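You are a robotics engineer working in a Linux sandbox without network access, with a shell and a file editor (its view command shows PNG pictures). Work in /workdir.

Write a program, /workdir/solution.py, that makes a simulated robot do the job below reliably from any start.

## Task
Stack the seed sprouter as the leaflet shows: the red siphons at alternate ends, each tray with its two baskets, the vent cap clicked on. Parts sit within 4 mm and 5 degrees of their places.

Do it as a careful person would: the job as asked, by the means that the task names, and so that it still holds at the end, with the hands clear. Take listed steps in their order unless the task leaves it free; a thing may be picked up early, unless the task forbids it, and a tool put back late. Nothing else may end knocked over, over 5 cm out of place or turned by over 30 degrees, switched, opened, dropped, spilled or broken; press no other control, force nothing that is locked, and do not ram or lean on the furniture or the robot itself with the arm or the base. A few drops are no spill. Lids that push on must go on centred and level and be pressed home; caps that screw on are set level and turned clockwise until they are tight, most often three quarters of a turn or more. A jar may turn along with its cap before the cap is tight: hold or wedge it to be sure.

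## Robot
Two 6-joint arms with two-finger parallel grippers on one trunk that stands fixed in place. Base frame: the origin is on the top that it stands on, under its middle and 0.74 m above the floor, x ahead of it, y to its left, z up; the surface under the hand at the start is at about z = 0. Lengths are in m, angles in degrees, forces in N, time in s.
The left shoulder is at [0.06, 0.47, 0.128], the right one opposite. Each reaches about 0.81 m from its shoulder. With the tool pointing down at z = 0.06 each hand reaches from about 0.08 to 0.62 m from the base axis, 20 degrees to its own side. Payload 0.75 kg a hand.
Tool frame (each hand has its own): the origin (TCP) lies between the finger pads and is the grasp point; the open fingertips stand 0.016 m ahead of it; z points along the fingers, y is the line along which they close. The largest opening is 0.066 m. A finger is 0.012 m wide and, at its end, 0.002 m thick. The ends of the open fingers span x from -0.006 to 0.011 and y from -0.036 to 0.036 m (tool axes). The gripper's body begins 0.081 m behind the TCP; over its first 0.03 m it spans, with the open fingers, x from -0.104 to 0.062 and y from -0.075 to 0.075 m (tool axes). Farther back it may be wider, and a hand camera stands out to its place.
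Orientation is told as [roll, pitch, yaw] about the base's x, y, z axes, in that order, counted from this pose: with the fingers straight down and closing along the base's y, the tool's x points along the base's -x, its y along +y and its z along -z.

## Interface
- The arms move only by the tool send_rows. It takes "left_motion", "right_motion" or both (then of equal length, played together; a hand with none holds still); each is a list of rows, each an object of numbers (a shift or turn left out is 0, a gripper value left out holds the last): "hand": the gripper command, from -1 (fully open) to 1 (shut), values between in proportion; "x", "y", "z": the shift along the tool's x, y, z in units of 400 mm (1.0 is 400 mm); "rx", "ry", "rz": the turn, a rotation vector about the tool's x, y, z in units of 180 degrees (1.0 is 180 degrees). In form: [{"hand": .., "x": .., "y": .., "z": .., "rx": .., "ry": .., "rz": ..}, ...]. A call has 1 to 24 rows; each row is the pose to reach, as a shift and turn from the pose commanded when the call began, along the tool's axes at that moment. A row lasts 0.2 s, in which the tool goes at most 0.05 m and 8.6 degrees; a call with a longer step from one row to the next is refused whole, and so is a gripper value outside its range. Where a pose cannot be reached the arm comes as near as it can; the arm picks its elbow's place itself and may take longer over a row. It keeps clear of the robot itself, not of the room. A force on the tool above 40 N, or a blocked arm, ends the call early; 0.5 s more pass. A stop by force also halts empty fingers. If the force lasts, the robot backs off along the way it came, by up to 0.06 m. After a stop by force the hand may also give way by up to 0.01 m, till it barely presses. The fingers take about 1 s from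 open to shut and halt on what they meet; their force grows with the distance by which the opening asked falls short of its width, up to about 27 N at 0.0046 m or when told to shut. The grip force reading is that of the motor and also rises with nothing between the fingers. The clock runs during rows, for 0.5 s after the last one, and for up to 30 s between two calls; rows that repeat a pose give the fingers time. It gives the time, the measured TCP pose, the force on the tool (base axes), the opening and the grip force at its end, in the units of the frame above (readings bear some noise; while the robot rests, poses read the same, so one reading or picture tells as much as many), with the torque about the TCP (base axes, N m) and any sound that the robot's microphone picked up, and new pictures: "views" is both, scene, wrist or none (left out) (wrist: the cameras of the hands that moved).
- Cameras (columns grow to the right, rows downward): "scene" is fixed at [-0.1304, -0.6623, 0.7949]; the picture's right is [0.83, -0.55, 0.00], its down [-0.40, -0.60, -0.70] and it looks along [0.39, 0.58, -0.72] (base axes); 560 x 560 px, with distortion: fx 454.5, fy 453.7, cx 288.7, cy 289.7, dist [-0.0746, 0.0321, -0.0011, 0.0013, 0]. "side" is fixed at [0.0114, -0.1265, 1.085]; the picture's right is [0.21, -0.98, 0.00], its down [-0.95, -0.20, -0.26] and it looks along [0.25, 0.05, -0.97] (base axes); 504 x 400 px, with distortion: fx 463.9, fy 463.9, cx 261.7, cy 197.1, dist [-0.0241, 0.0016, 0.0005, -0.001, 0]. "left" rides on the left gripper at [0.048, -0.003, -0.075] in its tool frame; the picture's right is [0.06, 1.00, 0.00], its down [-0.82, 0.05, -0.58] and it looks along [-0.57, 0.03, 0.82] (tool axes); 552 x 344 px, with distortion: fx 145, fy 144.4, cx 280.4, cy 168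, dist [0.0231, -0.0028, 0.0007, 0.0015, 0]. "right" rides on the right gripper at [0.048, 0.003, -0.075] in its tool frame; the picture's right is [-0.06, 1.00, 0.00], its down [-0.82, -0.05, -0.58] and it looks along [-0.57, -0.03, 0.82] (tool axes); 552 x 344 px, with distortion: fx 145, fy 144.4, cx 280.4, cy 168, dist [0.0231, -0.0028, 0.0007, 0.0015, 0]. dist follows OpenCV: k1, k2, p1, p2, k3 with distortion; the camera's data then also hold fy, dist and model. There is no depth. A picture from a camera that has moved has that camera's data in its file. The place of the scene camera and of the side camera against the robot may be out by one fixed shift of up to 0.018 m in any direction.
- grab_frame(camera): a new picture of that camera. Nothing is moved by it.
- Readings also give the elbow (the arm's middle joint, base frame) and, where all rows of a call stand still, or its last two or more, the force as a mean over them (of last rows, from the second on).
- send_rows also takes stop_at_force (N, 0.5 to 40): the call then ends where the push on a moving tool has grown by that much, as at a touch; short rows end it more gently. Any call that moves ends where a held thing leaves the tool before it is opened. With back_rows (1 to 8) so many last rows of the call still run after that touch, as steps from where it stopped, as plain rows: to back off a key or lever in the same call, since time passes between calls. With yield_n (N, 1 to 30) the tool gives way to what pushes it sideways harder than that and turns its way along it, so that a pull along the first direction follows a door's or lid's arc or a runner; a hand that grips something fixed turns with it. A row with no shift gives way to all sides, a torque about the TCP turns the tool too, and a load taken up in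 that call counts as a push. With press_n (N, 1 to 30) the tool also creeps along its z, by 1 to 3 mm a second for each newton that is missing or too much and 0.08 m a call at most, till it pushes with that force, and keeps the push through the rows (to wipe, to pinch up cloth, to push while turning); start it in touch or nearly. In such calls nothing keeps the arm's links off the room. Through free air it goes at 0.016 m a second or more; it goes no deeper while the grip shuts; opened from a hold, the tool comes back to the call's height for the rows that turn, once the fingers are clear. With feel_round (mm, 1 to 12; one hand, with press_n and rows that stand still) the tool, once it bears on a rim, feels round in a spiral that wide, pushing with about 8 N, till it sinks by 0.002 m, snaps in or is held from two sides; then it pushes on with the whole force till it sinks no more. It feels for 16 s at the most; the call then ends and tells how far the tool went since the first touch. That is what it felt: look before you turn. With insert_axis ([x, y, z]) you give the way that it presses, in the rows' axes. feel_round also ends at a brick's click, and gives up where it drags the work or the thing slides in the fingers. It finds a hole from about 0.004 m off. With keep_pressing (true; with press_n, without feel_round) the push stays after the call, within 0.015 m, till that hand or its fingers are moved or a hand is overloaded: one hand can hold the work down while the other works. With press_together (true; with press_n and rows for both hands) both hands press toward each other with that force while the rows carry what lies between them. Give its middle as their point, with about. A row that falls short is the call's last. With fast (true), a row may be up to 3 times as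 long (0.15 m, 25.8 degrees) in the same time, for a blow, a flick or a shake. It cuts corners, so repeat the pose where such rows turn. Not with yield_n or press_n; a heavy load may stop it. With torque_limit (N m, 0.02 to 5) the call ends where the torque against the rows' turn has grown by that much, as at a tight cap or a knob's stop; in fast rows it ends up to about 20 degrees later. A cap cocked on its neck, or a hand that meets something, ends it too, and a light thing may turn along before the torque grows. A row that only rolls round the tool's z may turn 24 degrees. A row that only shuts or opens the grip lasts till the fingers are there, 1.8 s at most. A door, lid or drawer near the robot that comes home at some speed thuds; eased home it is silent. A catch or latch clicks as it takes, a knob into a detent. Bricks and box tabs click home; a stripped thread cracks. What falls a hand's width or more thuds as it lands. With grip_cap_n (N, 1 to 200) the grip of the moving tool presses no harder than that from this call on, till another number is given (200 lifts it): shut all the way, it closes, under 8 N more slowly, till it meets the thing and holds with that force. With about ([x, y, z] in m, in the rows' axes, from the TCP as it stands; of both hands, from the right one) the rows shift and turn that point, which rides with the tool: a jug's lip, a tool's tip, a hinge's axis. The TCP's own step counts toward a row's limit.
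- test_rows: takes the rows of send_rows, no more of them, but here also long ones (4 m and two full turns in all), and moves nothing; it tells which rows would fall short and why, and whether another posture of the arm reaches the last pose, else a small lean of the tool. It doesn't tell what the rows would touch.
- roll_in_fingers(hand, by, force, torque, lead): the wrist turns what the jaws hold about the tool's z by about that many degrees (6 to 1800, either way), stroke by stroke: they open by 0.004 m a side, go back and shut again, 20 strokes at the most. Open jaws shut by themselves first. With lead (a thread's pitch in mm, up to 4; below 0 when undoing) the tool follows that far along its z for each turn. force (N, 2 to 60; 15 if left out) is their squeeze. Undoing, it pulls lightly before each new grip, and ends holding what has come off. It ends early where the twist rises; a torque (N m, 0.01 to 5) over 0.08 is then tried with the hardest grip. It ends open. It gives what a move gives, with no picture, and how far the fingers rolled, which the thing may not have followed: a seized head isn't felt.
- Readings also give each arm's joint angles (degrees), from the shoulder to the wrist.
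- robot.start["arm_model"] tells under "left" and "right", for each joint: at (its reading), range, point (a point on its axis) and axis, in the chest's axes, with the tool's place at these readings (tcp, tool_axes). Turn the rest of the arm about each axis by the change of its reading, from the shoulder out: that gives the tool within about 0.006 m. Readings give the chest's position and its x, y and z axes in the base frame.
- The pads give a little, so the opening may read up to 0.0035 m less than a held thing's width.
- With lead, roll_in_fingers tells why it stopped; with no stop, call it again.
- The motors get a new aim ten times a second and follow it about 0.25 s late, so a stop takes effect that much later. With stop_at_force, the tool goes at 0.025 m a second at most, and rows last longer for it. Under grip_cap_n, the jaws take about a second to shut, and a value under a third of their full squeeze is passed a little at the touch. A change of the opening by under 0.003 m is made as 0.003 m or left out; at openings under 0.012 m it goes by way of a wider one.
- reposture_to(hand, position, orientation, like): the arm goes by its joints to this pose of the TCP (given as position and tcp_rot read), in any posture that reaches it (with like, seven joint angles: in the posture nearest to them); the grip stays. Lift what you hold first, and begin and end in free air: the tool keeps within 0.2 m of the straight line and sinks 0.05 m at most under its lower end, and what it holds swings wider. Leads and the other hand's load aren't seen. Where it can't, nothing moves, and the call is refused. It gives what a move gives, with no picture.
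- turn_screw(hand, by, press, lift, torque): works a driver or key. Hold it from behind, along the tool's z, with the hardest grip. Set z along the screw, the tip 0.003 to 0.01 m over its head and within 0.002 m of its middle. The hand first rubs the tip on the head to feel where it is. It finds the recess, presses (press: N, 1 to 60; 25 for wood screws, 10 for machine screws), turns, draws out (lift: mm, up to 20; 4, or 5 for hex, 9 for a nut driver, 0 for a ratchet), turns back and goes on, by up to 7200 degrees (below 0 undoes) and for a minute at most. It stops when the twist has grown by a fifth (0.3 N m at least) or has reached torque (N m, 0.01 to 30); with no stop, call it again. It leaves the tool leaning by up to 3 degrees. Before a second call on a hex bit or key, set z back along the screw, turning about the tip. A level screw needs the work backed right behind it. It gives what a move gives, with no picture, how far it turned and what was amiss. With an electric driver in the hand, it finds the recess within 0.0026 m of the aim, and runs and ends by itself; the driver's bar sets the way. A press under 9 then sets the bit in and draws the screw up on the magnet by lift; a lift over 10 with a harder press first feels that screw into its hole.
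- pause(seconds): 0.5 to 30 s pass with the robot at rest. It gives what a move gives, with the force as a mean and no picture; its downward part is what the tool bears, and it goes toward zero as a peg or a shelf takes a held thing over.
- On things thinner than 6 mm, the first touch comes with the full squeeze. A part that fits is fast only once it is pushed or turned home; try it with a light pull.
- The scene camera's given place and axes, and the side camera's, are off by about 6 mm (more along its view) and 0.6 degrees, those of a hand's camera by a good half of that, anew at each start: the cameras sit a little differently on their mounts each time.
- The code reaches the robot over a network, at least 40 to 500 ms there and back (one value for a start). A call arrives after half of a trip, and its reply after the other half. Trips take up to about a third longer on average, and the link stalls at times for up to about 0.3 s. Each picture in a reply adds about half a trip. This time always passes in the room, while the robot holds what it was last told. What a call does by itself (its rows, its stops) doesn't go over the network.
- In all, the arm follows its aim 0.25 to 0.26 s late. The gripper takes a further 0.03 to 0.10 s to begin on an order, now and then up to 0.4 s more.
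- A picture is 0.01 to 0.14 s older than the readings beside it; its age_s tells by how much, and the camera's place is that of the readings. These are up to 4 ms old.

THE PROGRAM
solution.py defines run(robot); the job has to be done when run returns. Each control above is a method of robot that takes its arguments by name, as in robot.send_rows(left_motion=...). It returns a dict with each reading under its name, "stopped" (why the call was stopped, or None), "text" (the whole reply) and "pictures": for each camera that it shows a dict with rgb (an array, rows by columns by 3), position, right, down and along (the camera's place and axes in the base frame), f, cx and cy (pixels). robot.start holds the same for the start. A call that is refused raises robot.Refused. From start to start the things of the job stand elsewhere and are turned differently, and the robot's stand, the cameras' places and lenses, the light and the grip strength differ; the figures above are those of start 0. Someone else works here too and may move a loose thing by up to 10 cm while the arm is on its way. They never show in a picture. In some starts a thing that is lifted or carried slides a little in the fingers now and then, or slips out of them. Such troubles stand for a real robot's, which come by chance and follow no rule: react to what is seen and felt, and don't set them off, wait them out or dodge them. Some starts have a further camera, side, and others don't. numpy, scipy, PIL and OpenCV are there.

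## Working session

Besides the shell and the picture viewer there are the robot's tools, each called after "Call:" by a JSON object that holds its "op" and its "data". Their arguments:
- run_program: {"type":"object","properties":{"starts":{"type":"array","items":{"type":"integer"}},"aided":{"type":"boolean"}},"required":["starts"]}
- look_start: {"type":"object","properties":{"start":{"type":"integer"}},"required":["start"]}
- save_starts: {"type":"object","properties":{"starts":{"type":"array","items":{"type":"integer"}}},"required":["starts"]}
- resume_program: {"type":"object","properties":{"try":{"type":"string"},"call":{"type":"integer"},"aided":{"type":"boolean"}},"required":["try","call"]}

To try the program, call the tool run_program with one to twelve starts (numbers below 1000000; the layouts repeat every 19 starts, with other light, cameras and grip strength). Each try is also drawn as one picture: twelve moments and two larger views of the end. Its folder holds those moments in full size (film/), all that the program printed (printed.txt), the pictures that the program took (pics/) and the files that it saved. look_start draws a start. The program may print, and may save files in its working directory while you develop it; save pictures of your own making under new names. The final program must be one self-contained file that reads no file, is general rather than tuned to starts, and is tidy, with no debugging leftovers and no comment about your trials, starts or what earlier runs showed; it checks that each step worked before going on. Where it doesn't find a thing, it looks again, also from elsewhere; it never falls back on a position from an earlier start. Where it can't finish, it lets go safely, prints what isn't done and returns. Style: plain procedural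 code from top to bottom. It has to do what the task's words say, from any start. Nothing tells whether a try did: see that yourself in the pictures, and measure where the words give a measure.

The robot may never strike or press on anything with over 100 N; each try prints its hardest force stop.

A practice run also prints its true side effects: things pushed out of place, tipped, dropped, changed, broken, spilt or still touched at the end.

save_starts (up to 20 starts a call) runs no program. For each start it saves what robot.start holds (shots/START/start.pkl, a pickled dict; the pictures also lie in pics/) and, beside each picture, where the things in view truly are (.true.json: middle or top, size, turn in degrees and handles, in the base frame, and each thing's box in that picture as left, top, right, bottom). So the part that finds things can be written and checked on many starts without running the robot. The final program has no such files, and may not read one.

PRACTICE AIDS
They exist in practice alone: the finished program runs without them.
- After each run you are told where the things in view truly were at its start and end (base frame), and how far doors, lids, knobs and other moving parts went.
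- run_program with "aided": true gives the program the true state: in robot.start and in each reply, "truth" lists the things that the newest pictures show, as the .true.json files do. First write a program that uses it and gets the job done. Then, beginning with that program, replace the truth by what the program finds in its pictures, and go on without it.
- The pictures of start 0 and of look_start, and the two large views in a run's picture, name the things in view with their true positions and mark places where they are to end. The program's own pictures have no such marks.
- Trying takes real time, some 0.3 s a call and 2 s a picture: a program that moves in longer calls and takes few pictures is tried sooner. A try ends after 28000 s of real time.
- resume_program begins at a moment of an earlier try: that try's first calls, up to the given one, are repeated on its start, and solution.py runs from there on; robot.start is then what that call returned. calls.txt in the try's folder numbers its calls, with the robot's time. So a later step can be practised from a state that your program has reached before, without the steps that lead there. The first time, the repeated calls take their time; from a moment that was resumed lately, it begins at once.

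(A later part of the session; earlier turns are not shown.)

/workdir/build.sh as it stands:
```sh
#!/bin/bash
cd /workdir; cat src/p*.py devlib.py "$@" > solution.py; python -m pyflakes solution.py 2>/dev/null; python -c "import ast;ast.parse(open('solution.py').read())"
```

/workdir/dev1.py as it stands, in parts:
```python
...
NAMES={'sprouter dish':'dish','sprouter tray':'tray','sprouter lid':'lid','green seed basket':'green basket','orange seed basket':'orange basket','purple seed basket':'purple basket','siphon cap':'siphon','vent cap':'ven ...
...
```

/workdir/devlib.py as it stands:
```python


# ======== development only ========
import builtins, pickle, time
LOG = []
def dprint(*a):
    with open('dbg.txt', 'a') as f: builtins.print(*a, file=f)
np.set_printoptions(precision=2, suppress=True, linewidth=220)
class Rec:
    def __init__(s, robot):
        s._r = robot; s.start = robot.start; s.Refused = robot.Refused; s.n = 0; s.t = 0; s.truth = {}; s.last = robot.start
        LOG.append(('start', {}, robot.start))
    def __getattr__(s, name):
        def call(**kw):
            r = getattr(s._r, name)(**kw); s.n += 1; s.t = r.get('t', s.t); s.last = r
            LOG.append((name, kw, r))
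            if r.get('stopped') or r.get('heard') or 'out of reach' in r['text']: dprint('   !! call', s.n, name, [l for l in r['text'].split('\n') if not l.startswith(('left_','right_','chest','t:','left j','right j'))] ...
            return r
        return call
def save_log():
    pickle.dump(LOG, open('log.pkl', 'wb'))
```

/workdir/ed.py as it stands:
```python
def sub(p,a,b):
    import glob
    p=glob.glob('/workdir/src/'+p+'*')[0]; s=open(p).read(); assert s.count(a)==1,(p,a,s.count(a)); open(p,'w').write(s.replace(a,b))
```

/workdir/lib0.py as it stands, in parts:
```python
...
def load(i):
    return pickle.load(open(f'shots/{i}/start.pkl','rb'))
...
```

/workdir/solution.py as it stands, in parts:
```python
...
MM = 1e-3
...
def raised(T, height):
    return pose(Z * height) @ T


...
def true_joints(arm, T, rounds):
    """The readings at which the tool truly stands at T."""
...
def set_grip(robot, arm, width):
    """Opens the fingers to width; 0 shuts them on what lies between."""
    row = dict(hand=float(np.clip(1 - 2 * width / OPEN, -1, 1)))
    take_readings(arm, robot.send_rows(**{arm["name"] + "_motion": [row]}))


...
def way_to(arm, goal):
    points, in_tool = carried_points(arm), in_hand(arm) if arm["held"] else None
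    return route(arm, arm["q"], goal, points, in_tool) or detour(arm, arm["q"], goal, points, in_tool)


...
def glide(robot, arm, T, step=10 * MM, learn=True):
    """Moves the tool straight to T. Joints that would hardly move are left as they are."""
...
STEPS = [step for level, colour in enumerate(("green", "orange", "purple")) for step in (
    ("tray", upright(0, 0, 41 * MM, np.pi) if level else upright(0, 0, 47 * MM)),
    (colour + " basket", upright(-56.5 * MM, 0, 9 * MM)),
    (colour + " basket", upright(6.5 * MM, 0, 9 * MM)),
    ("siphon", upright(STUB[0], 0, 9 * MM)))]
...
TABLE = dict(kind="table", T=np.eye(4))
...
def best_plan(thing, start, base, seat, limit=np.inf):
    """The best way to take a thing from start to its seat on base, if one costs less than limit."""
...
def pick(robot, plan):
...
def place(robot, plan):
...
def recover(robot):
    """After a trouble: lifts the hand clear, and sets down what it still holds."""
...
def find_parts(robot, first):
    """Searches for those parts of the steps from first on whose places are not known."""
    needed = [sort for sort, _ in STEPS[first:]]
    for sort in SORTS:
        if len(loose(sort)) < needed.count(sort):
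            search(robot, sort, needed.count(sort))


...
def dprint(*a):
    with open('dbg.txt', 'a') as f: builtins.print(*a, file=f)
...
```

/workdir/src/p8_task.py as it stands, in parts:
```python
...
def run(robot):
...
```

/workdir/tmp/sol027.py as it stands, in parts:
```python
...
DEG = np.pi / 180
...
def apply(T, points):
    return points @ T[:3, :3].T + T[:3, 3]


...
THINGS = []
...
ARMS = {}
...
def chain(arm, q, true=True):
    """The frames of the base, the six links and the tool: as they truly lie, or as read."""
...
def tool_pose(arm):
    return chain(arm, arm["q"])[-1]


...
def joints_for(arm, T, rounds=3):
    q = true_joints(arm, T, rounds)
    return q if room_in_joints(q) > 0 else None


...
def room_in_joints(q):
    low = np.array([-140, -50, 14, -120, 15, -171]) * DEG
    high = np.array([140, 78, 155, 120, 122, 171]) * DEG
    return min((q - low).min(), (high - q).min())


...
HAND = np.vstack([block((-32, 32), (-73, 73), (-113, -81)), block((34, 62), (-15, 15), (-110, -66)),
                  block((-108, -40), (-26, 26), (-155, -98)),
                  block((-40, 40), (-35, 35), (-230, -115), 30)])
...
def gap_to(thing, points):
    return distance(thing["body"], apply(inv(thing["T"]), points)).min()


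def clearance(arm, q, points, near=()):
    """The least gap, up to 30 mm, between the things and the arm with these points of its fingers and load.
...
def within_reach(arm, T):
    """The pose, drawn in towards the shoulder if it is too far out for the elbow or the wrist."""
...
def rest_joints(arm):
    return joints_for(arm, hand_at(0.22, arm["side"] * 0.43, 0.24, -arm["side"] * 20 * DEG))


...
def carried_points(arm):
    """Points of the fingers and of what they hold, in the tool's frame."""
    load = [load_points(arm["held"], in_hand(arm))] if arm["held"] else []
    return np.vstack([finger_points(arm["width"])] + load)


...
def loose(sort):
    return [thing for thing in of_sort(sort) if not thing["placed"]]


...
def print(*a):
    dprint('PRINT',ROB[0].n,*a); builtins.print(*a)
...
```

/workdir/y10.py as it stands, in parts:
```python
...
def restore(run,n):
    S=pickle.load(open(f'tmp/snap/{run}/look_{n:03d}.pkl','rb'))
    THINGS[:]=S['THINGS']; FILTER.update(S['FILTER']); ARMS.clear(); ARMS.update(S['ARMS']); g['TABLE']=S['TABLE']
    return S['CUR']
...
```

```bash
cd /workdir; ls runs/027_start89 | head; cat runs/027_start89/printed.txt | cut -c1-200 | head -60; tail -80 runs/027_start89/dbg.txt | cut -c1-260
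```

```text
calls.txt
dbg.txt
film
film.png
log.pkl
ov_044.jpg
ov_046.jpg
ov_050.jpg
ov_060.jpg
ov_063.jpg
the orange basket has slipped; going on
the tray has slipped; trying again
the siphon has slipped; trying again
the siphon is not where it was; trying again
the left arm has no free way; trying again
the left arm has no free way; trying again
the left arm has no free way; trying again
the left arm has no free way; trying again
the left arm has no free way; trying again
the left arm has no free way; trying again
the left arm has no free way; trying again
the left arm has no free way; trying again
the left arm has no free way; trying again
the left arm has no free way
the left arm has no free way
the left arm has no free way
Not stacked: siphon, lid, vent cap
   look 579 thing 0.97/0.61 base 1.00/0.15 rel[  3.0  -4.5  56.3 | -0.2  -0.3  -0.0] d[ -0.0  -0.2  -0.3 |  0.1  -0.1  -0.0] TRUE [0.307, 0.075] yaw 92.0 tilt 1 z [0.192, 0.224]
  LOWER nudge [0. 0. 0.]
   look 581 thing 0.94/0.61 base 1.00/0.19 rel[ -0.6  -0.6  40.4 | -0.2   0.0   0.0] d[ -0.0  -0.0  -0.2 |  0.1   0.1   0.0] TRUE [0.311, 0.079] yaw 92.0 tilt 1 z [0.177, 0.208]
   settle 5 [  0.5  -1.1   2.6 |  0.6  -0.5  -0.0] -> [ -0.1   0.3   2.3 |  0.3   0.1  -0.2]
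   dip 587 rel[  0.4   0.9  26.0 | -0.1  -1.0   0.1] lag -4.1 F [-7.5, -14.7, -5.8]
   step 588 rel[  1.1  -1.3  20.7 | -0.1  -0.2   0.2] lag -1.4 F [10.0, 18.0, 4.2]
   step 589 rel[  1.2  -0.9   9.0 | -0.1  -0.6   0.3] lag -5.1 F [6.0, 12.5, 4.9]
   step 590 rel[  1.2  -0.6   5.3 | -0.0  -0.2  -0.0] lag -0.7 F [9.6, 17.7, 3.8]
   step 591 rel[ -1.0  -0.7   0.7 | -0.1   0.5  -0.1] lag 2.8 F [8.0, 13.0, 8.2]
   step 592 rel[ -0.9  -0.7   0.5 | -0.1   0.5  -0.1] lag 3.6 F [6.5, 13.2, 13.3]
   look 593 thing 0.90/0.60 base 0.90/0.37 rel[ -0.9  -0.9   0.2 | -0.0   0.5   0.2] d[ -0.0   0.1  -0.3 |  0.1  -0.0  -0.0] TRUE [0.311, 0.079] yaw 92.0 tilt 0 z [0.138, 0.168]
   look 596 thing 0.84/0.68 base 1.00/0.50 rel[ -1.4  -0.3   0.7 |  0.4   1.6   0.2]  TRUE [0.311, 0.079] yaw 92.0 tilt 0 z [0.138, 0.168]
  DONE purple basket True
PICK purple basket [0.427, -0.192, 0.0] right 90 -16 cost 2.5 call 596 t 1490.4
   look 601 thing 1.00/0.68 base -   TRUE [0.433, -0.194] yaw 4.0 tilt 0 z [0.0, 0.03]
   look 603 thing 1.00/0.64 base -   TRUE [0.433, -0.194] yaw 4.0 tilt 0 z [0.0, 0.03]
   grip 6.7
   look 606 thing 1.00/0.53 base -   TRUE [0.433, -0.194] yaw 4.0 tilt 0 z [0.0, 0.03]
   look 608 thing 1.00/0.53 base -  d[  0.1   0.0   0.1 | -0.1   0.1  -0.0] TRUE [0.434, -0.194] yaw 4.0 tilt 0 z [0.061, 0.092]
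  PLACE on tray call 608
   look 610 thing 0.84/0.43 base 0.95/0.39 rel[ -0.6   1.2  59.4 |  0.3   0.2  -0.3] d[  0.0  -0.0   0.0 |  0.2   0.1  -0.0] TRUE [0.312, 0.014] yaw 92.0 tilt 0 z [0.196, 0.227]
  LOWER nudge [0. 0. 0.]
   look 612 thing 0.87/0.41 base 0.87/0.51 rel[ -0.1   1.2  42.2 | -2.6  -0.1   0.0] SLID[  0.2   0.7  -0.1 | -2.7  -0.2   0.2] TRUE [0.313, 0.014] yaw 92.0 tilt 0 z [0.179, 0.21]
   settle 11 [  1.2  -0.4   0.5 |  0.5   2.4  -0.0] -> [ -0.0  -0.2   0.8 | -0.3  -0.2   0.2]
   dip 624 rel[  2.2  -0.7  26.8 |  0.6   0.3  -0.1] lag -3.3 F [-5.7, -14.9, -6.4]
   step 625 rel[  1.1  -0.5  20.5 |  0.3   0.0  -0.2] lag -1.6 F [7.3, 19.7, 4.6]
   step 626 rel[  0.7  -0.3  12.6 |  0.3   0.0  -0.2] lag -1.5 F [7.4, 18.7, 5.3]
   step 627 rel[ -0.1   0.2   5.4 |  0.3   0.0  -0.1] lag -0.6 F [8.1, 18.0, 3.4]
   step 628 rel[ -0.3  -0.1   2.6 | -0.0  -0.6  -0.2] lag 4.6 F [5.4, 16.2, 6.1]
   look 629 thing 1.00/0.54 base 0.87/0.56 rel[ -0.7  -0.5   2.5 |  1.9  -0.2  -0.4] d[ -0.4  -0.6  -0.1 |  2.0   0.4  -0.2] TRUE [0.315, 0.014] yaw 92.0 tilt 2 z [0.138, 0.172]
   look 632 thing 1.00/0.65 base 1.00/0.56 rel[ -1.2   0.4   0.5 |  0.7  -0.8  -0.3]  TRUE [0.314, 0.014] yaw 92.0 tilt 0 z [0.138, 0.168]
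  DONE purple basket True
PICK siphon [0.207, 0.187, 0.0] left 0 16 cost 3.0 call 632 t 1558.4
   look 637 thing 0.00/1.00 base -   TRUE [0.312, 0.086] yaw -29.0 tilt 0 z [0.097, 0.126]
PRINT 637 the siphon is not where it was; trying again
   look 641 thing 0.00/1.00 base -   TRUE [0.312, 0.086] yaw -29.0 tilt 0 z [0.097, 0.126]
   look 645 thing 0.00/1.00 base -   TRUE [0.312, 0.086] yaw -29.0 tilt 0 z [0.097, 0.126]
   look 649 thing 0.00/1.00 base -   TRUE [0.312, 0.086] yaw -29.0 tilt 0 z [0.097, 0.126]
   look 653 thing 0.00/1.00 base -   TRUE [0.312, 0.086] yaw -29.0 tilt 0 z [0.097, 0.126]
   look 657 thing 0.00/1.00 base -   TRUE [0.312, 0.086] yaw -29.0 tilt 0 z [0.097, 0.126]
   look 659 thing 0.00/1.00 base -   TRUE [0.312, 0.086] yaw -29.0 tilt 0 z [0.097, 0.126]
   look 662 thing 0.00/1.00 base -   TRUE [0.312, 0.086] yaw -29.0 tilt 0 z [0.097, 0.126]
   look 664 thing 0.00/1.00 base -   TRUE [0.312, 0.086] yaw -29.0 tilt 0 z [0.097, 0.126]
   look 667 thing 0.00/1.00 base -   TRUE [0.312, 0.086] yaw -29.0 tilt 0 z [0.097, 0.126]
   look 669 thing 0.00/1.00 base -   TRUE [0.312, 0.086] yaw -29.0 tilt 0 z [0.097, 0.126]
   look 672 thing 0.00/1.00 base -   TRUE [0.312, 0.086] yaw -29.0 tilt 0 z [0.097, 0.126]
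   detour None
PRINT 672 the left arm has no free way; trying again
   detour None
   detour None
PRINT 672 the left arm has no free way; trying again
   detour None
   detour None
PRINT 672 the left arm has no free way; trying again
   detour None
   detour None
PRINT 672 the left arm has no free way; trying again
   detour None
   detour None
PRINT 672 the left arm has no free way; trying again
   detour None
   detour None
PRINT 672 the left arm has no free way; trying again
   detour None
   detour None
PRINT 672 the left arm has no free way; trying again
   detour None
   detour None
PRINT 672 the left arm has no free way; trying again
   detour None
   detour None
PRINT 672 the left arm has no free way; trying again
   detour None
PRINT 672 the left arm has no free way
   detour None
PRINT 672 the left arm has no free way
   detour None
PRINT 672 the left arm has no free way
PRINT 672 Not stacked: siphon, lid, vent cap
END t 1682.0 calls 672 cpu 210.062637141
```

```bash
cd /workdir; cat rp.py; cat y10.py; ls tmp/snap; grep -n -i "siphon" runs/027_start89/dbg.txt | cut -c1-200
```

```text
# deterministic replay of a logged run with the same solution; snapshots the state before each look and pick
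import sys,pickle,os,cv2
sol,run=sys.argv[1:3]; last=int(sys.argv[3]) if len(sys.argv)>3 else 10**9
L=pickle.load(open(f'runs/{run}/log.pkl','rb')); src=open(sol).read()
os.makedirs(f'tmp/snap/{run}',exist_ok=True); os.chdir(f'tmp/snap/{run}')
g={'__name__':'s'}; exec(compile(src,'/workdir/'+sol,'exec'),g)
class Fake:
    class Refused(Exception): pass
    start=L[0][2]; n=0
    def __getattr__(s,name):
        def call(**kw):
            s.n+=1
            if s.n>=len(L) or s.n>last: os._exit(0)
            if L[s.n][0]!=name: print('DIVERGED',s.n,name,L[s.n][0]); os._exit(0)
            return L[s.n][2]
        return call
F=Fake()
def snap(tag):
    for t in g['THINGS']: t['fit']=None if tag=='pick' else t.get('fit')
    pickle.dump({k:g[k] for k in ('THINGS','FILTER','ARMS','TABLE','CUR')},open(f'{tag}_{F.n+(tag=="look"):03d}.pkl','wb'))
g['wrapf']('pick',None,lambda robot,plan:(g['CUR'].update(next=plan),snap('pick')))
g['wrapf']('look',None,lambda *a,**k:snap('look'))
g['run'](F)
import sys,pickle,glob,numpy as np
src=''.join(open(f).read() for f in sorted(glob.glob('src/p*.py')))
g={'__name__':'s'}; exec(compile(src,'sol','exec'),g)
globals().update({k:v for k,v in g.items() if k not in('__name__',)})
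np.set_printoptions(precision=2,suppress=True,linewidth=220)
def f6(t): return '[%5.1f %5.1f %5.1f |%5.1f %5.1f %5.1f]'%tuple(np.r_[t[:3]*1e3,t[3:]/DEG])
def restore(run,n):
    S=pickle.load(open(f'tmp/snap/{run}/look_{n:03d}.pkl','rb'))
    THINGS[:]=S['THINGS']; FILTER.update(S['FILTER']); ARMS.clear(); ARMS.update(S['ARMS']); g['TABLE']=S['TABLE']
    return S['CUR']
if __name__=='__main__':
  run=sys.argv[1]; L=pickle.load(open(f'runs/{run}/log.pkl','rb'))
  for n in map(int,sys.argv[2:]):
    for mode in ('as is','loose'):
        C=restore(run,n); plan=C['place']; arm=plan['arm']
        v=make_view(arm,L[n][2]['pictures'][arm['name']])
        if mode=='loose':
            for t in stacked()+[plan['thing']]: loosen_node(t,spread(2,2,2,2))
        track(v)
        B=predict(v,plan['base'])[0]
        print(n,mode,'base in cam',f6(twist(B)))
        for t in THINGS:
            if t['inside'] is plan['base']: print('    ',t['sort'],f6(twist(inv(B)@predict(v,t)[0])),t['fit'] and (t['fit']['support'],t['fit']['shift'][6].round(2)))
    print([(t['name'],t['centre'],t['yaw']) for t in L[n][2]['truth'] if t['centre'][2]>.14])
015_start0
015_start1
015_start17
015_start5
016_start10
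016_start2
016_start3
016_start4
016_start6
016_start7
016_start8
016_start9
017_start11
017_start12
017_start13
017_start14
017_start15
017_start16
017_start18
017_start19
017_start20
017_start24
018_start52
018_start53
018_start54
018_start56
019_start57
019_start58
019_start59
019_start60
019_start61
019_start62
019_start63
022_start61
025_start82
025_start84
1:SURVEY [('orange basket', 13, 0), ('orange basket', 13, 0), ('green basket', 5, 0), ('green basket', 5, 0), ('lid', 12, 0), ('siphon', 9, 0), ('siphon', 8, 0), ('siphon', 10, 0), ('purple basket', 8
84:PICK siphon [0.103, 0.026, -0.0] right 0 8 cost 2.9 call 169 t 379.1
89:  LET FALL siphon 181
91:PRINT 184 the siphon has slipped; trying again
116:PICK siphon [0.097, 0.084, 0.0] left 0 8 cost 1.8 call 258 t 657.0
134:  DONE siphon True
192:   FOUND siphon [[0.204, 0.203, 0.0]]
235:PICK siphon [0.207, 0.188, -0.0] left 0 0 cost 4.4 call 499 t 1272.0
253:  DONE siphon True
313:PICK siphon [0.207, 0.187, 0.0] left 0 16 cost 3.0 call 632 t 1558.4
315:PRINT 637 the siphon is not where it was; trying again
359:PRINT 672 Not stacked: siphon, lid, vent cap
```

View /workdir/runs/027_start89/film.png

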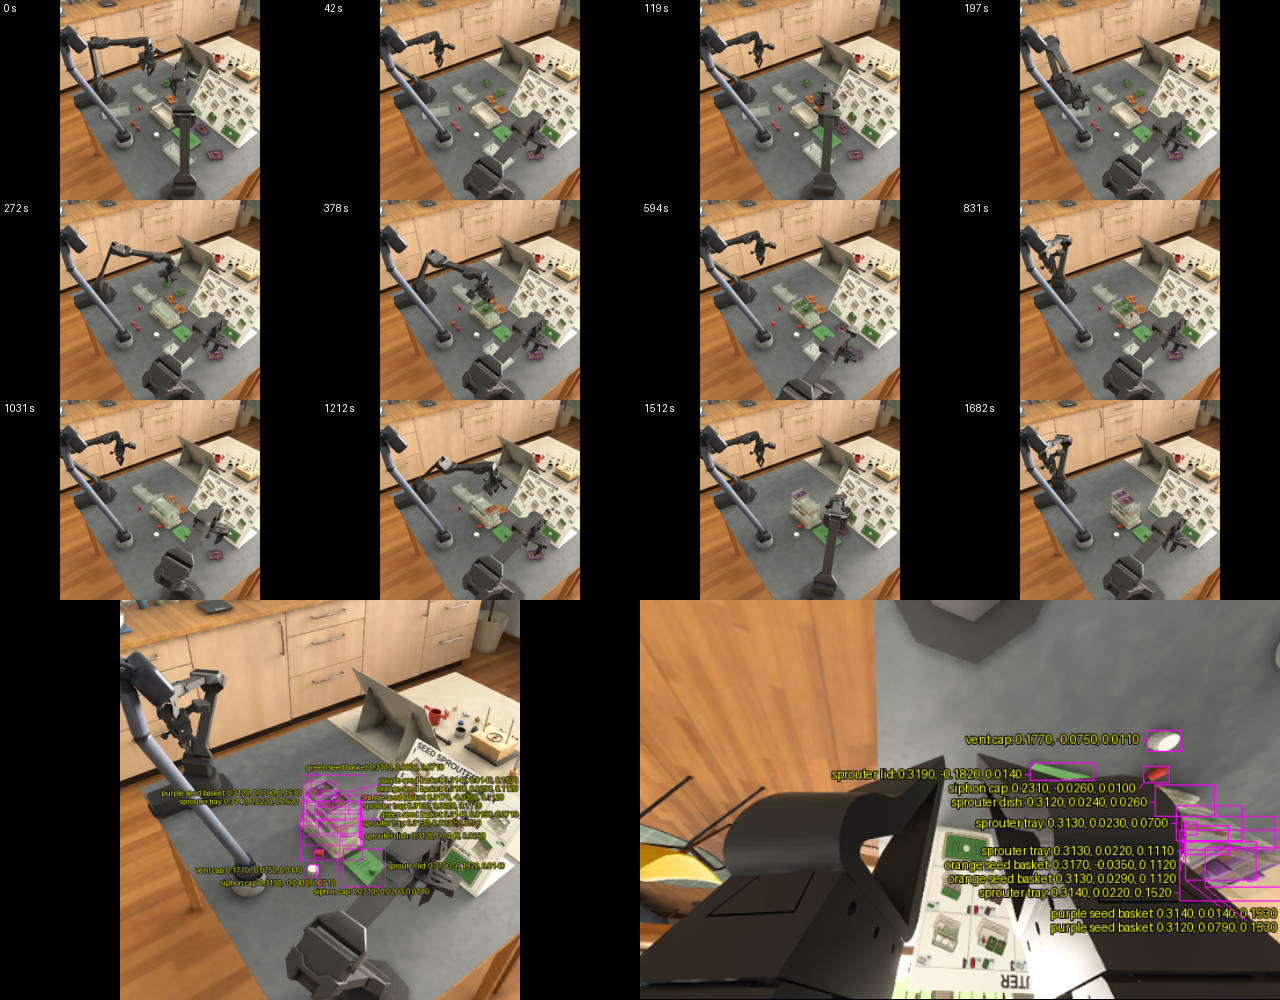

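```bash
cd /workdir; export OMP_NUM_THREADS=1; time python rp.py tmp/sol027.py 027_start89 672 | tail -5; ls tmp/snap/027_start89 | grep -v ov_ | tail -5
```

```text
the left arm has no free way; trying again
the left arm has no free way
the left arm has no free way
the left arm has no free way
Not stacked: siphon, lid, vent cap
pick_534.pkl
pick_562.pkl
pick_596.pkl
pick_632.pkl
rec.pkl
real	3m40.942s
user	3m38.775s
sys	0m2.208s
```

```bash
cd /workdir; export OMP_NUM_THREADS=1; cat > z1.py <<'E'
from y10 import *
C=restore('027_start89',672)
arm=ARMS['left']
print(arm['q']/DEG, tool_pose(arm)[:3,3], room_in_joints(arm['q'])/DEG)
pts=carried_points(arm)
print('clear',clearance(arm,arm['q'],pts))
fr=chain(arm,arm['q'])
for t in THINGS:
    if t['hand'] is None:
        print(t['sort'] or t['kind'],t['T'][:3,3], round(gap_to(t,apply(fr[-1],HAND))*1e3), round(gap_to(t,apply(fr[-1],pts))*1e3))
goal=rest_joints(arm); print(goal/DEG)
for s in np.linspace(0,1,12):
    q=arm['q']+(goal-arm['q'])*s
    T=chain(arm,q)[-1]
    q2=joints_for(arm,within_reach(arm,T),2)
    print(s,T[:3,3],q2 is not None and q2/DEG,clearance(arm,q,pts))
E
python z1.py
```

```text
[-140.06  -38.15  114.7    11.47  108.24 -137.61] [0.02 0.4  0.24] -0.057746185318392124
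clear 0.03
lid [ 0.31 -0.18  0.  ] 480 499
purple basket [0.3  0.08 0.14] 314 332
purple basket [0.31 0.02 0.14] 367 389
leaflet [ 0.59 -0.21  0.  ] 620 634
dish [0.3  0.02 0.  ] 378 391
vent cap [ 0.17 -0.08 -0.  ] 417 435
tray [0.31 0.02 0.13] 305 328
tray [0.31 0.02 0.09] 305 328
foot [0. 0. 0.] 276 292
pole [0. 0. 0.] 306 322
turret [0.06 0.47 0.  ] 123 53
turret [ 0.06 -0.47  0.  ] 747 761
tray [0.31 0.02 0.05] 304 327
[-16.32 -25.16 108.32   3.38  93.94   3.06]
0.0 [0.02 0.4  0.24] False 0.03
0.09090909090909091 [0.03 0.39 0.24] [-128.81  -36.98  114.12   10.73  106.93 -124.82] 0.03
0.18181818181818182 [0.04 0.38 0.24] [-117.56  -35.79  113.54   10.    105.63 -112.03] 0.03
0.2727272727272727 [0.05 0.37 0.24] [-106.31  -34.61  112.96    9.26  104.33  -99.24] 0.03
0.36363636363636365 [0.07 0.36 0.24] [-95.06 -33.43 112.38   8.53 103.03 -86.45] 0.03
0.4545454545454546 [0.09 0.36 0.24] [-83.81 -32.25 111.8    7.8  101.73 -73.66] 0.03
0.5454545454545454 [0.11 0.36 0.24] [-72.57 -31.06 111.22   7.06 100.43 -60.88] 0.03
0.6363636363636364 [0.13 0.36 0.24] [-61.32 -29.88 110.64   6.33  99.13 -48.09] 0.03
0.7272727272727273 [0.16 0.37 0.24] [-50.07 -28.7  110.06   5.6   97.83 -35.3 ] 0.03
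0.8181818181818182 [0.18 0.39 0.24] [-38.82 -27.52 109.48   4.86  96.53 -22.51] 0.03
0.9090909090909092 [0.2  0.41 0.24] [-27.58 -26.34 108.91   4.13  95.23  -9.72] 0.03
1.0 [0.22 0.43 0.24] [-16.33 -25.16 108.33   3.39  93.93   3.06] 0.03
```

```bash
cd /workdir; cat ed.py; grep -n -i "siphon\|PRINT" runs/027_start88/dbg.txt | cut -c1-170 | head -50; echo; grep -n -i "siphon\|PRINT" runs/027_start90/dbg.txt | cut -c1-170 | head -40
```

```text
def sub(p,a,b):
    import glob
    p=glob.glob('/workdir/src/'+p+'*')[0]; s=open(p).read(); assert s.count(a)==1,(p,a,s.count(a)); open(p,'w').write(s.replace(a,b))
1:SURVEY [('orange basket', 11, 0), ('green basket', 5, 0), ('orange basket', 9, 0), ('purple basket', 8, 0), ('siphon', 14, 0), ('siphon', 15, 0), ('purple basket', 5, 0
16:PRINT 72 the tray has slipped; trying again
21:PRINT 80 the tray lies the other way round; trying again
46:PRINT 120 the green basket has slipped; trying again
92:PICK siphon [0.316, 0.132, 0.0] left 0 -16 cost 3.8 call 192 t 412.4
98:  LET FALL siphon 205
100:PRINT 208 the siphon has slipped; trying again
103:   FOUND siphon [[0.31, 0.117, 0.0]]
104:PICK siphon [0.31, 0.117, 0.0] left 0 16 cost 5.0 call 217 t 490.8
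106:PRINT 222 the siphon is not where it was; trying again
109:   FOUND siphon [[0.309, 0.116, 0.0]]
110:PICK siphon [0.31, 0.117, 0.0] left 0 -16 cost 5.0 call 230 t 545.5
115:PRINT 243 the fingers did not close on the siphon; trying again
116:PICK siphon [0.31, 0.117, 0.0] left 0 16 cost 9.0 call 246 t 599.5
118:PRINT 250 the siphon is not where it was; trying again
121:   FOUND siphon [[0.308, 0.117, 0.0]]
122:PICK siphon [0.309, 0.116, 0.0] left 0 16 cost 4.8 call 258 t 650.0
124:PRINT 263 the siphon is not where it was; trying again
127:   FOUND siphon [[0.308, 0.117, 0.0]]
128:PICK siphon [0.309, 0.116, -0.0] left 0 16 cost 5.0 call 271 t 704.5
130:PRINT 276 the siphon is not where it was; trying again
133:   FOUND siphon [[0.308, 0.115, 0.0]]
134:PICK siphon [0.309, 0.116, 0.0] left 0 16 cost 4.9 call 284 t 754.0
136:PRINT 289 the siphon is not where it was; trying again
139:   FOUND siphon [[0.309, 0.117, 0.0]]
140:PICK siphon [0.309, 0.116, 0.0] left 0 16 cost 4.8 call 297 t 803.7
142:PRINT 302 the siphon is not where it was; trying again
145:   FOUND siphon [[0.308, 0.116, 0.0]]
146:PICK siphon [0.308, 0.115, 0.0] left 0 16 cost 4.8 call 310 t 856.2
148:PRINT 315 the siphon is not where it was; trying again
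151:   FOUND siphon [[0.308, 0.117, 0.0]]
152:PICK siphon [0.309, 0.115, 0.0] left 0 16 cost 5.1 call 323 t 909.8
154:PRINT 328 the siphon is not where it was; trying again
155:PRINT 332 Not stacked: siphon, tray, orange basket, orange basket, siphon, tray, purple basket, purple basket, siphon, lid, vent cap

1:SURVEY [('orange basket', 16, 0), ('green basket', 13, 0), ('green basket', 8, 0), ('orange basket', 14, 0), ('siphon', 8, 0), ('siphon', 10, 0), ('siphon', 8, 0), ('li
10:PRINT 53 the tray has slipped; trying again
41:PRINT 116 the green basket has slipped; trying again
87:PICK siphon [0.169, -0.076, 0.0] right 0 0 cost 2.0 call 186 t 391.8
93:  LET FALL siphon 199
95:PRINT 202 the siphon has slipped; trying again
97:   FOUND siphon [[0.202, -0.113, 0.0]]
98:PICK siphon [0.202, -0.112, 0.0] right 0 8 cost 6.2 call 206 t 455.8
151:PRINT 328 the siphon does not go home; trying again
159:  DONE siphon False
160:PICK siphon [0.161, -0.17, 0.0] right 0 -8 cost 2.5 call 346 t 696.2
178:  DONE siphon True
240:PICK siphon [0.136, -0.035, -0.0] right 0 8 cost 1.8 call 469 t 958.1
257:  DONE siphon True
317:PICK siphon [0.098, -0.27, 0.0] right 0 0 cost 5.7 call 577 t 1172.3
367:PRINT 651 the siphon does not go home; trying again
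375:  DONE siphon False
376:PICK siphon [0.192, -0.298, 0.0] right 0 -8 cost 9.7 call 663 t 1315.9
426:PRINT 745 the siphon does not go home; trying again
434:  DONE siphon False
435:PICK siphon [0.223, -0.328, 0.0] right 0 -16 cost 15.2 call 764 t 1479.4
487:PRINT 838 the siphon does not go home; trying again
495:  DONE siphon False
496:PICK siphon [0.251, -0.33, 0.0] right 0 16 cost 19.6 call 851 t 1630.8
548:PRINT 928 the siphon does not go home; trying again
556:  DONE siphon False
557:PICK siphon [0.254, -0.327, 0.0] right 0 -24 cost 25.0 call 943 t 1808.5
608:PRINT 1017 the siphon does not go home; trying again
616:  DONE siphon False
617:PICK siphon [0.252, -0.329, 0.0] right 0 0 cost 29.5 call 1032 t 1988.1
667:PRINT 1102 the siphon does not go home; trying again
675:  DONE siphon False
676:PICK siphon [0.252, -0.329, 0.0] right 0 24 cost 33.5 call 1118 t 2155.8
727:PRINT 1199 the siphon does not go home; trying again
735:  DONE siphon False
736:PICK siphon [0.25, -0.329, 0.0] right 0 -8 cost 37.7 call 1214 t 2351.2
788:PRINT 1296 the siphon does not go home; trying again
796:  DONE siphon False
797:PICK siphon [0.25, -0.33, 0.0] right 0 8 cost 42.0 call 1317 t 2548.7
848:PRINT 1391 the siphon does not go home; trying again
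```

```bash
cd /workdir; export OMP_NUM_THREADS=1; cat > z2.py <<'E'
import pickle,cv2,numpy as np
def crops(run,ns):
    L=pickle.load(open(f'runs/{run}/log.pkl','rb')); out=[]
    for n in ns:
        for k in range(n,n+8):
            if k<len(L) and L[k][2].get('pictures'):
                break
        im=list(L[k][2]['pictures'].values())[0]['rgb']
        red=im[...,0].astype(int)-im[...,1]*2
        red[:,:150]=0; red[:,420:]=0; red[230:]=0
        red=cv2.GaussianBlur(red.astype(np.float32),(0,0),3)
        y,x=np.unravel_index(red.argmax(),red.shape)
        c=cv2.getRectSubPix(im,(60,60),(float(x),float(y)))
        c=cv2.resize(c[...,::-1],None,fx=4,fy=4,interpolation=cv2.INTER_CUBIC)
        cv2.putText(c,f'{run[-2:]} {k}',(3,14),0,0.5,(0,255,0)); out.append(c)
    return np.hstack(out)
rows=[crops('027_start88',[194,198,216,220,236]),crops('027_start90',[188,205,208,212,218]),crops('027_start90',[348,352,580,584,668])]
cv2.imwrite('tmp/fallen.png',np.vstack(rows))
E
python z2.py
```

```text
Traceback (most recent call last):
  File "/workdir/z2.py", line 17, in <module>
    rows=[crops('027_start88',[194,198,216,220,236]),crops('027_start90',[188,205,208,212,218]),crops('027_start90',[348,352,580,584,668])]
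                                                     ~~~~~^^^^^^^^^^^^^^^^^^^^^^^^^^^^^^^^^^^^^
  File "/workdir/z2.py", line 8, in crops
    im=list(L[k][2]['pictures'].values())[0]['rgb']
       ~~~~~~~~~~~~~~~~~~~~~~~~~~~~~~~~~~^^^
IndexError: list index out of range
```

View /workdir/tmp/fallen.png

```text
The path /workdir/tmp/fallen.png does not exist. Please provide a valid path.
```

```bash
cd /workdir; export OMP_NUM_THREADS=1; sed -n 87,102p runs/027_start90/dbg.txt | cut -c1-200;  sed -n 317,324p runs/027_start90/dbg.txt | cut -c1-200; python - <<'E'
import pickle
L=pickle.load(open('runs/027_start90/log.pkl','rb')); print(len(L)); print([k for k in range(180,230) if L[k][2].get('pictures')])
E
```

```text
PICK siphon [0.169, -0.076, 0.0] right 0 0 cost 2.0 call 186 t 391.8
   look 192 thing 1.00/1.00 base -   TRUE [0.168, -0.084] yaw -173.0 tilt 0 z [0.0, 0.029]
   look 194 thing 0.93/1.00 base -   TRUE [0.168, -0.084] yaw -173.0 tilt 0 z [0.0, 0.029]
   settle 1 [  1.2  -1.1  -0.5 | -0.2   0.1   0.1] -> [ -0.2  -0.5  -0.4 | -0.2   0.5  -0.1]
   grip 17.8
   look 198 thing 1.00/0.42 base -   TRUE [0.168, -0.083] yaw -173.0 tilt 0 z [0.0, 0.029]
  LET FALL siphon 199
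   grip 0.0
PRINT 202 the siphon has slipped; trying again
   look 206 thing 1.00/0.42 base -   TRUE [0.161, -0.178] yaw 148.0 tilt 0 z [0.0, 0.029]
   FOUND siphon [[0.202, -0.113, 0.0]]
PICK siphon [0.202, -0.112, 0.0] right 0 8 cost 6.2 call 206 t 455.8
   look 209 thing 0.90/1.00 base -   TRUE [0.2, -0.121] yaw -94.0 tilt 180 z [0.0, 0.029]
   look 211 thing 1.00/1.00 base -   TRUE [0.2, -0.121] yaw -94.0 tilt 180 z [0.0, 0.029]
   settle 12 [  0.8  -0.3  -1.0 | -0.1   0.2   2.7] -> [  1.9   0.1  -0.9 |  0.3  -0.1  -0.0]
   settle 5 [  3.0  -2.4  -1.3 | -0.2   0.1   0.8] -> [ -0.6  -0.2  -1.1 | -0.1  -0.5   0.3]
PICK siphon [0.098, -0.27, 0.0] right 0 0 cost 5.7 call 577 t 1172.3
   look 580 thing 1.00/1.00 base -   TRUE [0.097, -0.277] yaw -133.0 tilt 180 z [0.0, 0.029]
   look 582 thing 1.00/1.00 base -   TRUE [0.097, -0.277] yaw -133.0 tilt 180 z [0.0, 0.029]
   grip 17.8
   look 585 thing 1.00/0.40 base -   TRUE [0.097, -0.277] yaw -132.0 tilt 180 z [0.0, 0.029]
   look 587 thing 1.00/0.41 base -  d[  0.3   0.0  -0.0 |  0.2  -0.0   0.0] TRUE [0.098, -0.277] yaw -133.0 tilt 180 z [0.059, 0.089]
  PLACE on tray call 587
   look 589 thing 1.00/0.39 base 1.00/0.40 rel[  0.9   0.4  58.9 | -0.2  -0.2   0.2] d[ -0.1  -0.0   0.1 |  0.0   0.0  -0.0] TRUE [0.276, -0.147] yaw -146.0 tilt 180 z [0.196, 0.225]
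1504
[183, 186, 192, 194, 198, 202, 206, 209, 211]
```

```bash
cd /workdir; export OMP_NUM_THREADS=1; cat > z2.py <<'E'
import pickle,cv2,numpy as np
def crops(run,ns):
    L=pickle.load(open(f'runs/{run}/log.pkl','rb')); out=[]
    for n in ns:
        k=[k for k in range(n,len(L)) if L[k][2].get('pictures')][0]
        im=list(L[k][2]['pictures'].values())[0]['rgb']
        red=im[...,0].astype(int)-im[...,1].astype(int)*2
        red[:,:200]=-200; red[:,360:]=-200; red[230:]=-200; red[:60]=-200
        red=cv2.GaussianBlur(red.astype(np.float32),(0,0),3)
        y,x=np.unravel_index(red.argmax(),red.shape)
        c=cv2.getRectSubPix(im,(60,60),(float(x),float(y)))
        c=cv2.resize(c[...,::-1],None,fx=4,fy=4,interpolation=cv2.INTER_CUBIC)
        cv2.putText(c,f'{run[-2:]} {k}',(3,14),0,0.5,(0,255,0)); out.append(c)
    return np.hstack(out)
rows=[crops('027_start88',[194,198,216,220,236]),crops('027_start90',[192,194,206,209,211]),crops('027_start90',[348,352,580,582,585])]
cv2.imwrite('tmp/fallen.png',np.vstack(rows))
E
python z2.py
```

```text
(no output)
```

View /workdir/tmp/fallen.png

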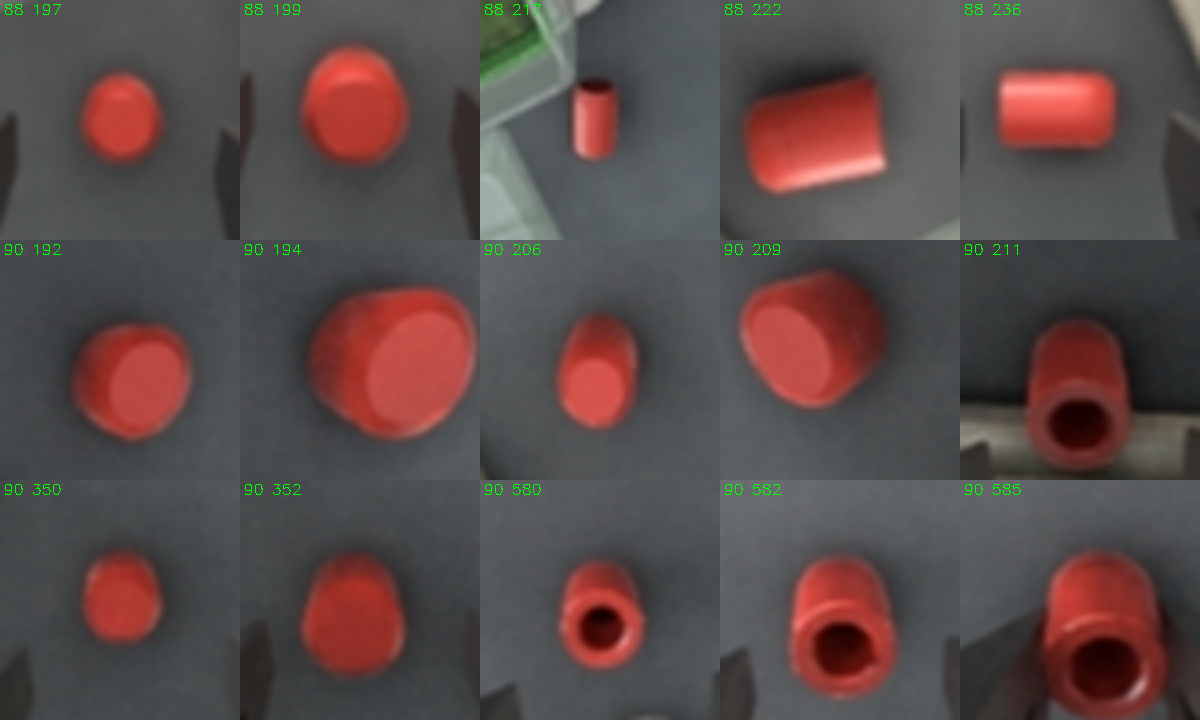

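```bash
cd /workdir; sed -n '84,116p;186,196p;235,240p' runs/027_start89/dbg.txt | cut -c1-160; cat > z3.py <<'E'
from y10 import *
import re
for f in sorted(glob.glob('tmp/snap/027_start89/look_*.pkl')):
    n=int(f[-7:-4])
    if n>510: break
    restore('027_start89',n)
    s=str([ (t['T'][:2,3]*1e3).round().astype(int).tolist() for t in loose('siphon')])
    if s!=globals().get('last'): print(n,s)
    last=s
E
python z3.py | tail -60
```

```text
PICK siphon [0.103, 0.026, -0.0] right 0 8 cost 2.9 call 169 t 379.1
   look 175 thing 1.00/1.00 base -   TRUE [0.11, 0.027] yaw 20.0 tilt 0 z [0.0, 0.029]
   look 177 thing 1.00/1.00 base -   TRUE [0.11, 0.027] yaw 20.0 tilt 0 z [0.0, 0.029]
   grip 17.7
   look 180 thing 0.92/0.41 base -   TRUE [0.111, 0.026] yaw 20.0 tilt 0 z [0.0, 0.029]
  LET FALL siphon 181
   grip 0.0
PRINT 184 the siphon has slipped; trying again
   look 190 thing 0.92/0.41 base -   TRUE [0.231, -0.026] yaw 64.0 tilt 90 z [-0.004, 0.023]
   look 194 thing 0.92/0.41 base -   TRUE [0.105, 0.085] yaw 163.0 tilt 0 z [0.0, 0.029]
   look 196 thing 0.92/0.41 base -   TRUE [0.231, -0.026] yaw 64.0 tilt 90 z [-0.004, 0.023]
   look 200 thing 0.92/0.41 base -   TRUE [0.231, -0.026] yaw 64.0 tilt 90 z [-0.004, 0.023]
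   look 203 thing 0.92/0.41 base -   TRUE [0.231, -0.026] yaw 64.0 tilt 90 z [-0.004, 0.023]
   look 205 thing 0.92/0.41 base -   TRUE [0.231, -0.026] yaw 64.0 tilt 90 z [-0.004, 0.023]
   look 208 thing 0.92/0.41 base -   TRUE [0.231, -0.026] yaw 64.0 tilt 90 z [-0.004, 0.023]
   look 211 thing 0.92/0.41 base -   TRUE [0.231, -0.026] yaw 64.0 tilt 90 z [-0.004, 0.023]
   look 214 thing 0.92/0.41 base -   TRUE [0.231, -0.026] yaw 64.0 tilt 90 z [-0.004, 0.023]
   look 217 thing 0.92/0.41 base -   TRUE [0.231, -0.026] yaw 64.0 tilt 90 z [-0.004, 0.023]
   look 219 thing 0.92/0.41 base -   TRUE [0.231, -0.026] yaw 64.0 tilt 90 z [-0.004, 0.023]
   look 223 thing 0.92/0.41 base -   TRUE [0.231, -0.026] yaw 64.0 tilt 90 z [-0.004, 0.023]
   look 225 thing 0.92/0.41 base -   TRUE [0.231, -0.026] yaw 64.0 tilt 90 z [-0.004, 0.023]
   look 228 thing 0.92/0.41 base -   TRUE [0.231, -0.026] yaw 64.0 tilt 90 z [-0.004, 0.023]
   look 231 thing 0.92/0.41 base -   TRUE [0.231, -0.026] yaw 64.0 tilt 90 z [-0.004, 0.023]
   look 235 thing 0.92/0.41 base -   TRUE [0.231, -0.026] yaw 64.0 tilt 90 z [-0.004, 0.023]
   look 238 thing 0.92/0.41 base -   TRUE [0.231, -0.026] yaw 64.0 tilt 90 z [-0.004, 0.023]
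   look 241 thing 0.92/0.41 base -   TRUE [0.231, -0.026] yaw 64.0 tilt 90 z [-0.004, 0.023]
   look 244 thing 0.92/0.41 base -   TRUE [0.231, -0.026] yaw 64.0 tilt 90 z [-0.004, 0.023]
   look 247 thing 0.92/0.41 base -   TRUE [0.231, -0.026] yaw 64.0 tilt 90 z [-0.004, 0.023]
   look 250 thing 0.92/0.41 base -   TRUE [0.231, -0.026] yaw 64.0 tilt 90 z [-0.004, 0.023]
   look 252 thing 0.92/0.41 base -   TRUE [0.231, -0.026] yaw 64.0 tilt 90 z [-0.004, 0.023]
   look 255 thing 0.92/0.41 base -   TRUE [0.231, -0.026] yaw 64.0 tilt 90 z [-0.004, 0.023]
   look 258 thing 0.92/0.41 base -   TRUE [0.231, -0.026] yaw 64.0 tilt 90 z [-0.004, 0.023]
PICK siphon [0.097, 0.084, 0.0] left 0 8 cost 1.8 call 258 t 657.0
   look 418 thing 0.08/0.48 base - rel[ -0.0  -0.2  -0.0 | -0.0   0.0  -0.4]  TRUE [0.313, 0.023] yaw 92.0 tilt 0 z [0.088, 0.134]
   look 420 thing 0.78/0.24 base - rel[ -0.1  -0.3  -0.0 | -0.0   0.0  -0.3]  TRUE [0.313, 0.023] yaw 92.0 tilt 0 z [0.088, 0.134]
   look 423 thing - base - rel[ -0.1  -0.3  -0.0 | -0.0   0.0  -0.3]  TRUE [0.313, 0.023] yaw 92.0 tilt 0 z [0.088, 0.134]
   look 426 thing - base - rel[ -0.2  -0.3  -0.0 | -0.0   0.0  -0.3]  TRUE [0.313, 0.023] yaw 92.0 tilt 0 z [0.088, 0.134]
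   look 429 thing - base - rel[ -0.1  -0.3  -0.0 | -0.0   0.0  -0.2]  TRUE [0.313, 0.023] yaw 92.0 tilt 0 z [0.088, 0.134]
   look 432 thing - base - rel[ -0.1  -0.3  -0.0 | -0.0   0.0  -0.2]  TRUE [0.313, 0.023] yaw 92.0 tilt 0 z [0.088, 0.134]
   FOUND siphon [[0.204, 0.203, 0.0]]
PICK orange basket [0.435, 0.142, -0.0] left 90 -16 cost 4.4 call 432 t 1136.3
   look 435 thing 0.89/0.67 base -   TRUE [0.445, 0.139] yaw -11.0 tilt 0 z [0.0, 0.03]
   look 437 thing 0.96/0.64 base -   TRUE [0.445, 0.139] yaw -11.0 tilt 0 z [0.0, 0.03]
   grip 6.7
PICK siphon [0.207, 0.188, -0.0] left 0 0 cost 4.4 call 499 t 1272.0
   look 503 thing 0.94/0.50 base -   TRUE [0.217, 0.187] yaw 135.0 tilt 0 z [0.0, 0.029]
   look 505 thing 1.00/0.52 base -   TRUE [0.217, 0.187] yaw 135.0 tilt 0 z [0.0, 0.029]
   settle 1 [  0.2  -0.8  -0.7 | -0.1  -0.1   1.0] -> [  0.3  -1.2  -0.6 | -0.2  -0.0   0.2]
   settle 10 [ -1.4   0.1  -1.1 |  0.0   0.0  -0.4] -> [ -0.7  -0.1  -1.4 | -0.2   0.2   0.4]
   grip 18.0
44 [[210, 186], [99, 83], [104, 26]]
46 [[210, 186], [99, 84], [104, 26]]
50 [[210, 186], [99, 84], [105, 26]]
63 [[210, 186], [99, 83], [105, 26]]
86 [[210, 186], [99, 83], [104, 26]]
88 [[209, 186], [98, 84], [104, 26]]
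104 [[209, 187], [98, 84], [104, 26]]
107 [[209, 187], [98, 84], [103, 26]]
110 [[208, 187], [98, 84], [103, 27]]
122 [[208, 187], [97, 84], [103, 27]]
150 [[208, 187], [97, 84], [103, 26]]
156 [[208, 187], [97, 84], [103, 27]]
169 [[208, 187], [97, 84], [103, 26]]
184 [[208, 187], [97, 84], [-3, -24]]
190 [[208, 187], [97, 84]]
273 [[208, 187], [98, 83]]
275 [[208, 187], [4, -24]]
290 [[208, 187]]
319 [[207, 187]]
435 [[207, 187], [207, 189]]
437 [[207, 187], [207, 188]]
448 [[207, 187], [207, 187]]
468 [[207, 187], [207, 188]]
505 [[207, 187], [207, 187]]
```

```bash
cd /workdir; export OMP_NUM_THREADS=1; cp -r src tmp/src027; python - <<'E'
from ed import sub
sub('p5','''    low = min(place[2] for place, _ in ends)
''','''    low, tight = min(place[2] for place, _ in ends), min(room_in_joints(start) - 1 * DEG, 0)
''')
sub('p5','''            q = joints_for(arm, within_reach(arm, T), 2)
            needed = min([25 * MM] + [gap - 3 * MM + 0.2 * norm(T[:3, 3] - place) for place, gap in ends])
            if q is None or abs(q - path[-1]).max() > 40 * DEG or clearance(arm, q, points) < needed:
''','''            q = true_joints(arm, within_reach(arm, T), 2)
            needed = min([25 * MM] + [gap - 3 * MM + 0.2 * norm(T[:3, 3] - place) for place, gap in ends])
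            if room_in_joints(q) < tight or abs(q - path[-1]).max() > 40 * DEG or clearance(arm, q, points) < needed:
''')
sub('p7','''                if (q is not None and norm(T[:2, 3] - place[:2]) < 0.25
''','''                if (q is not None and room_in_joints(q) > 2 * DEG and norm(T[:2, 3] - place[:2]) < 0.25
''')
E
cat > z1.py <<'E'
from y10 import *
C=restore('027_start89',672)
arm=ARMS['left']
w=way_to(arm,rest_joints(arm)); print(w and len(w))
E
python z1.py
cat > dev7.py <<'E'

# experiment: things are let fall from 50 mm, to see how they land
DROP=[False]
_rise=rise
def rise(robot, arm):
    th=arm['held']
    if th and DROP[0]:
        DROP[0]=False
        glide(robot, arm, raised(tool_pose(arm), 50*MM), 15 * MM)
        dprint('  LET FALL',th['sort'],robot.n)
        set_grip(robot, arm, arm['plan']['thickness']+4*MM); set_grip(robot, arm, 0)
    else: _rise(robot, arm)
def clear_the_way(robot): pass
def stack_up(robot):
    for sort in ['vent cap','lid','vent cap','vent cap','lid','vent cap']:
        try:
            recover(robot); find_parts(robot,0)
            if not loose(sort): dprint('NONE',sort); continue
            th=loose(sort)[0]
            plan=best_plan(th,th['T'],TABLE,th['T'])
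            if not plan: dprint('NOPLAN',sort); continue
            DROP[0]=True
            pick(robot,plan)
        except Trouble as e:
            dprint('  trouble',e,[(t['centre'],t['tilt']) for t in robot.last.get('truth',[]) if NAMES.get(t['name'])==sort])
    recover(robot); find_parts(robot,0)
    return STEPS
E
./build.sh dev1.py dev7.py; cp solution.py tmp/sol028.py
```

```text
15
```

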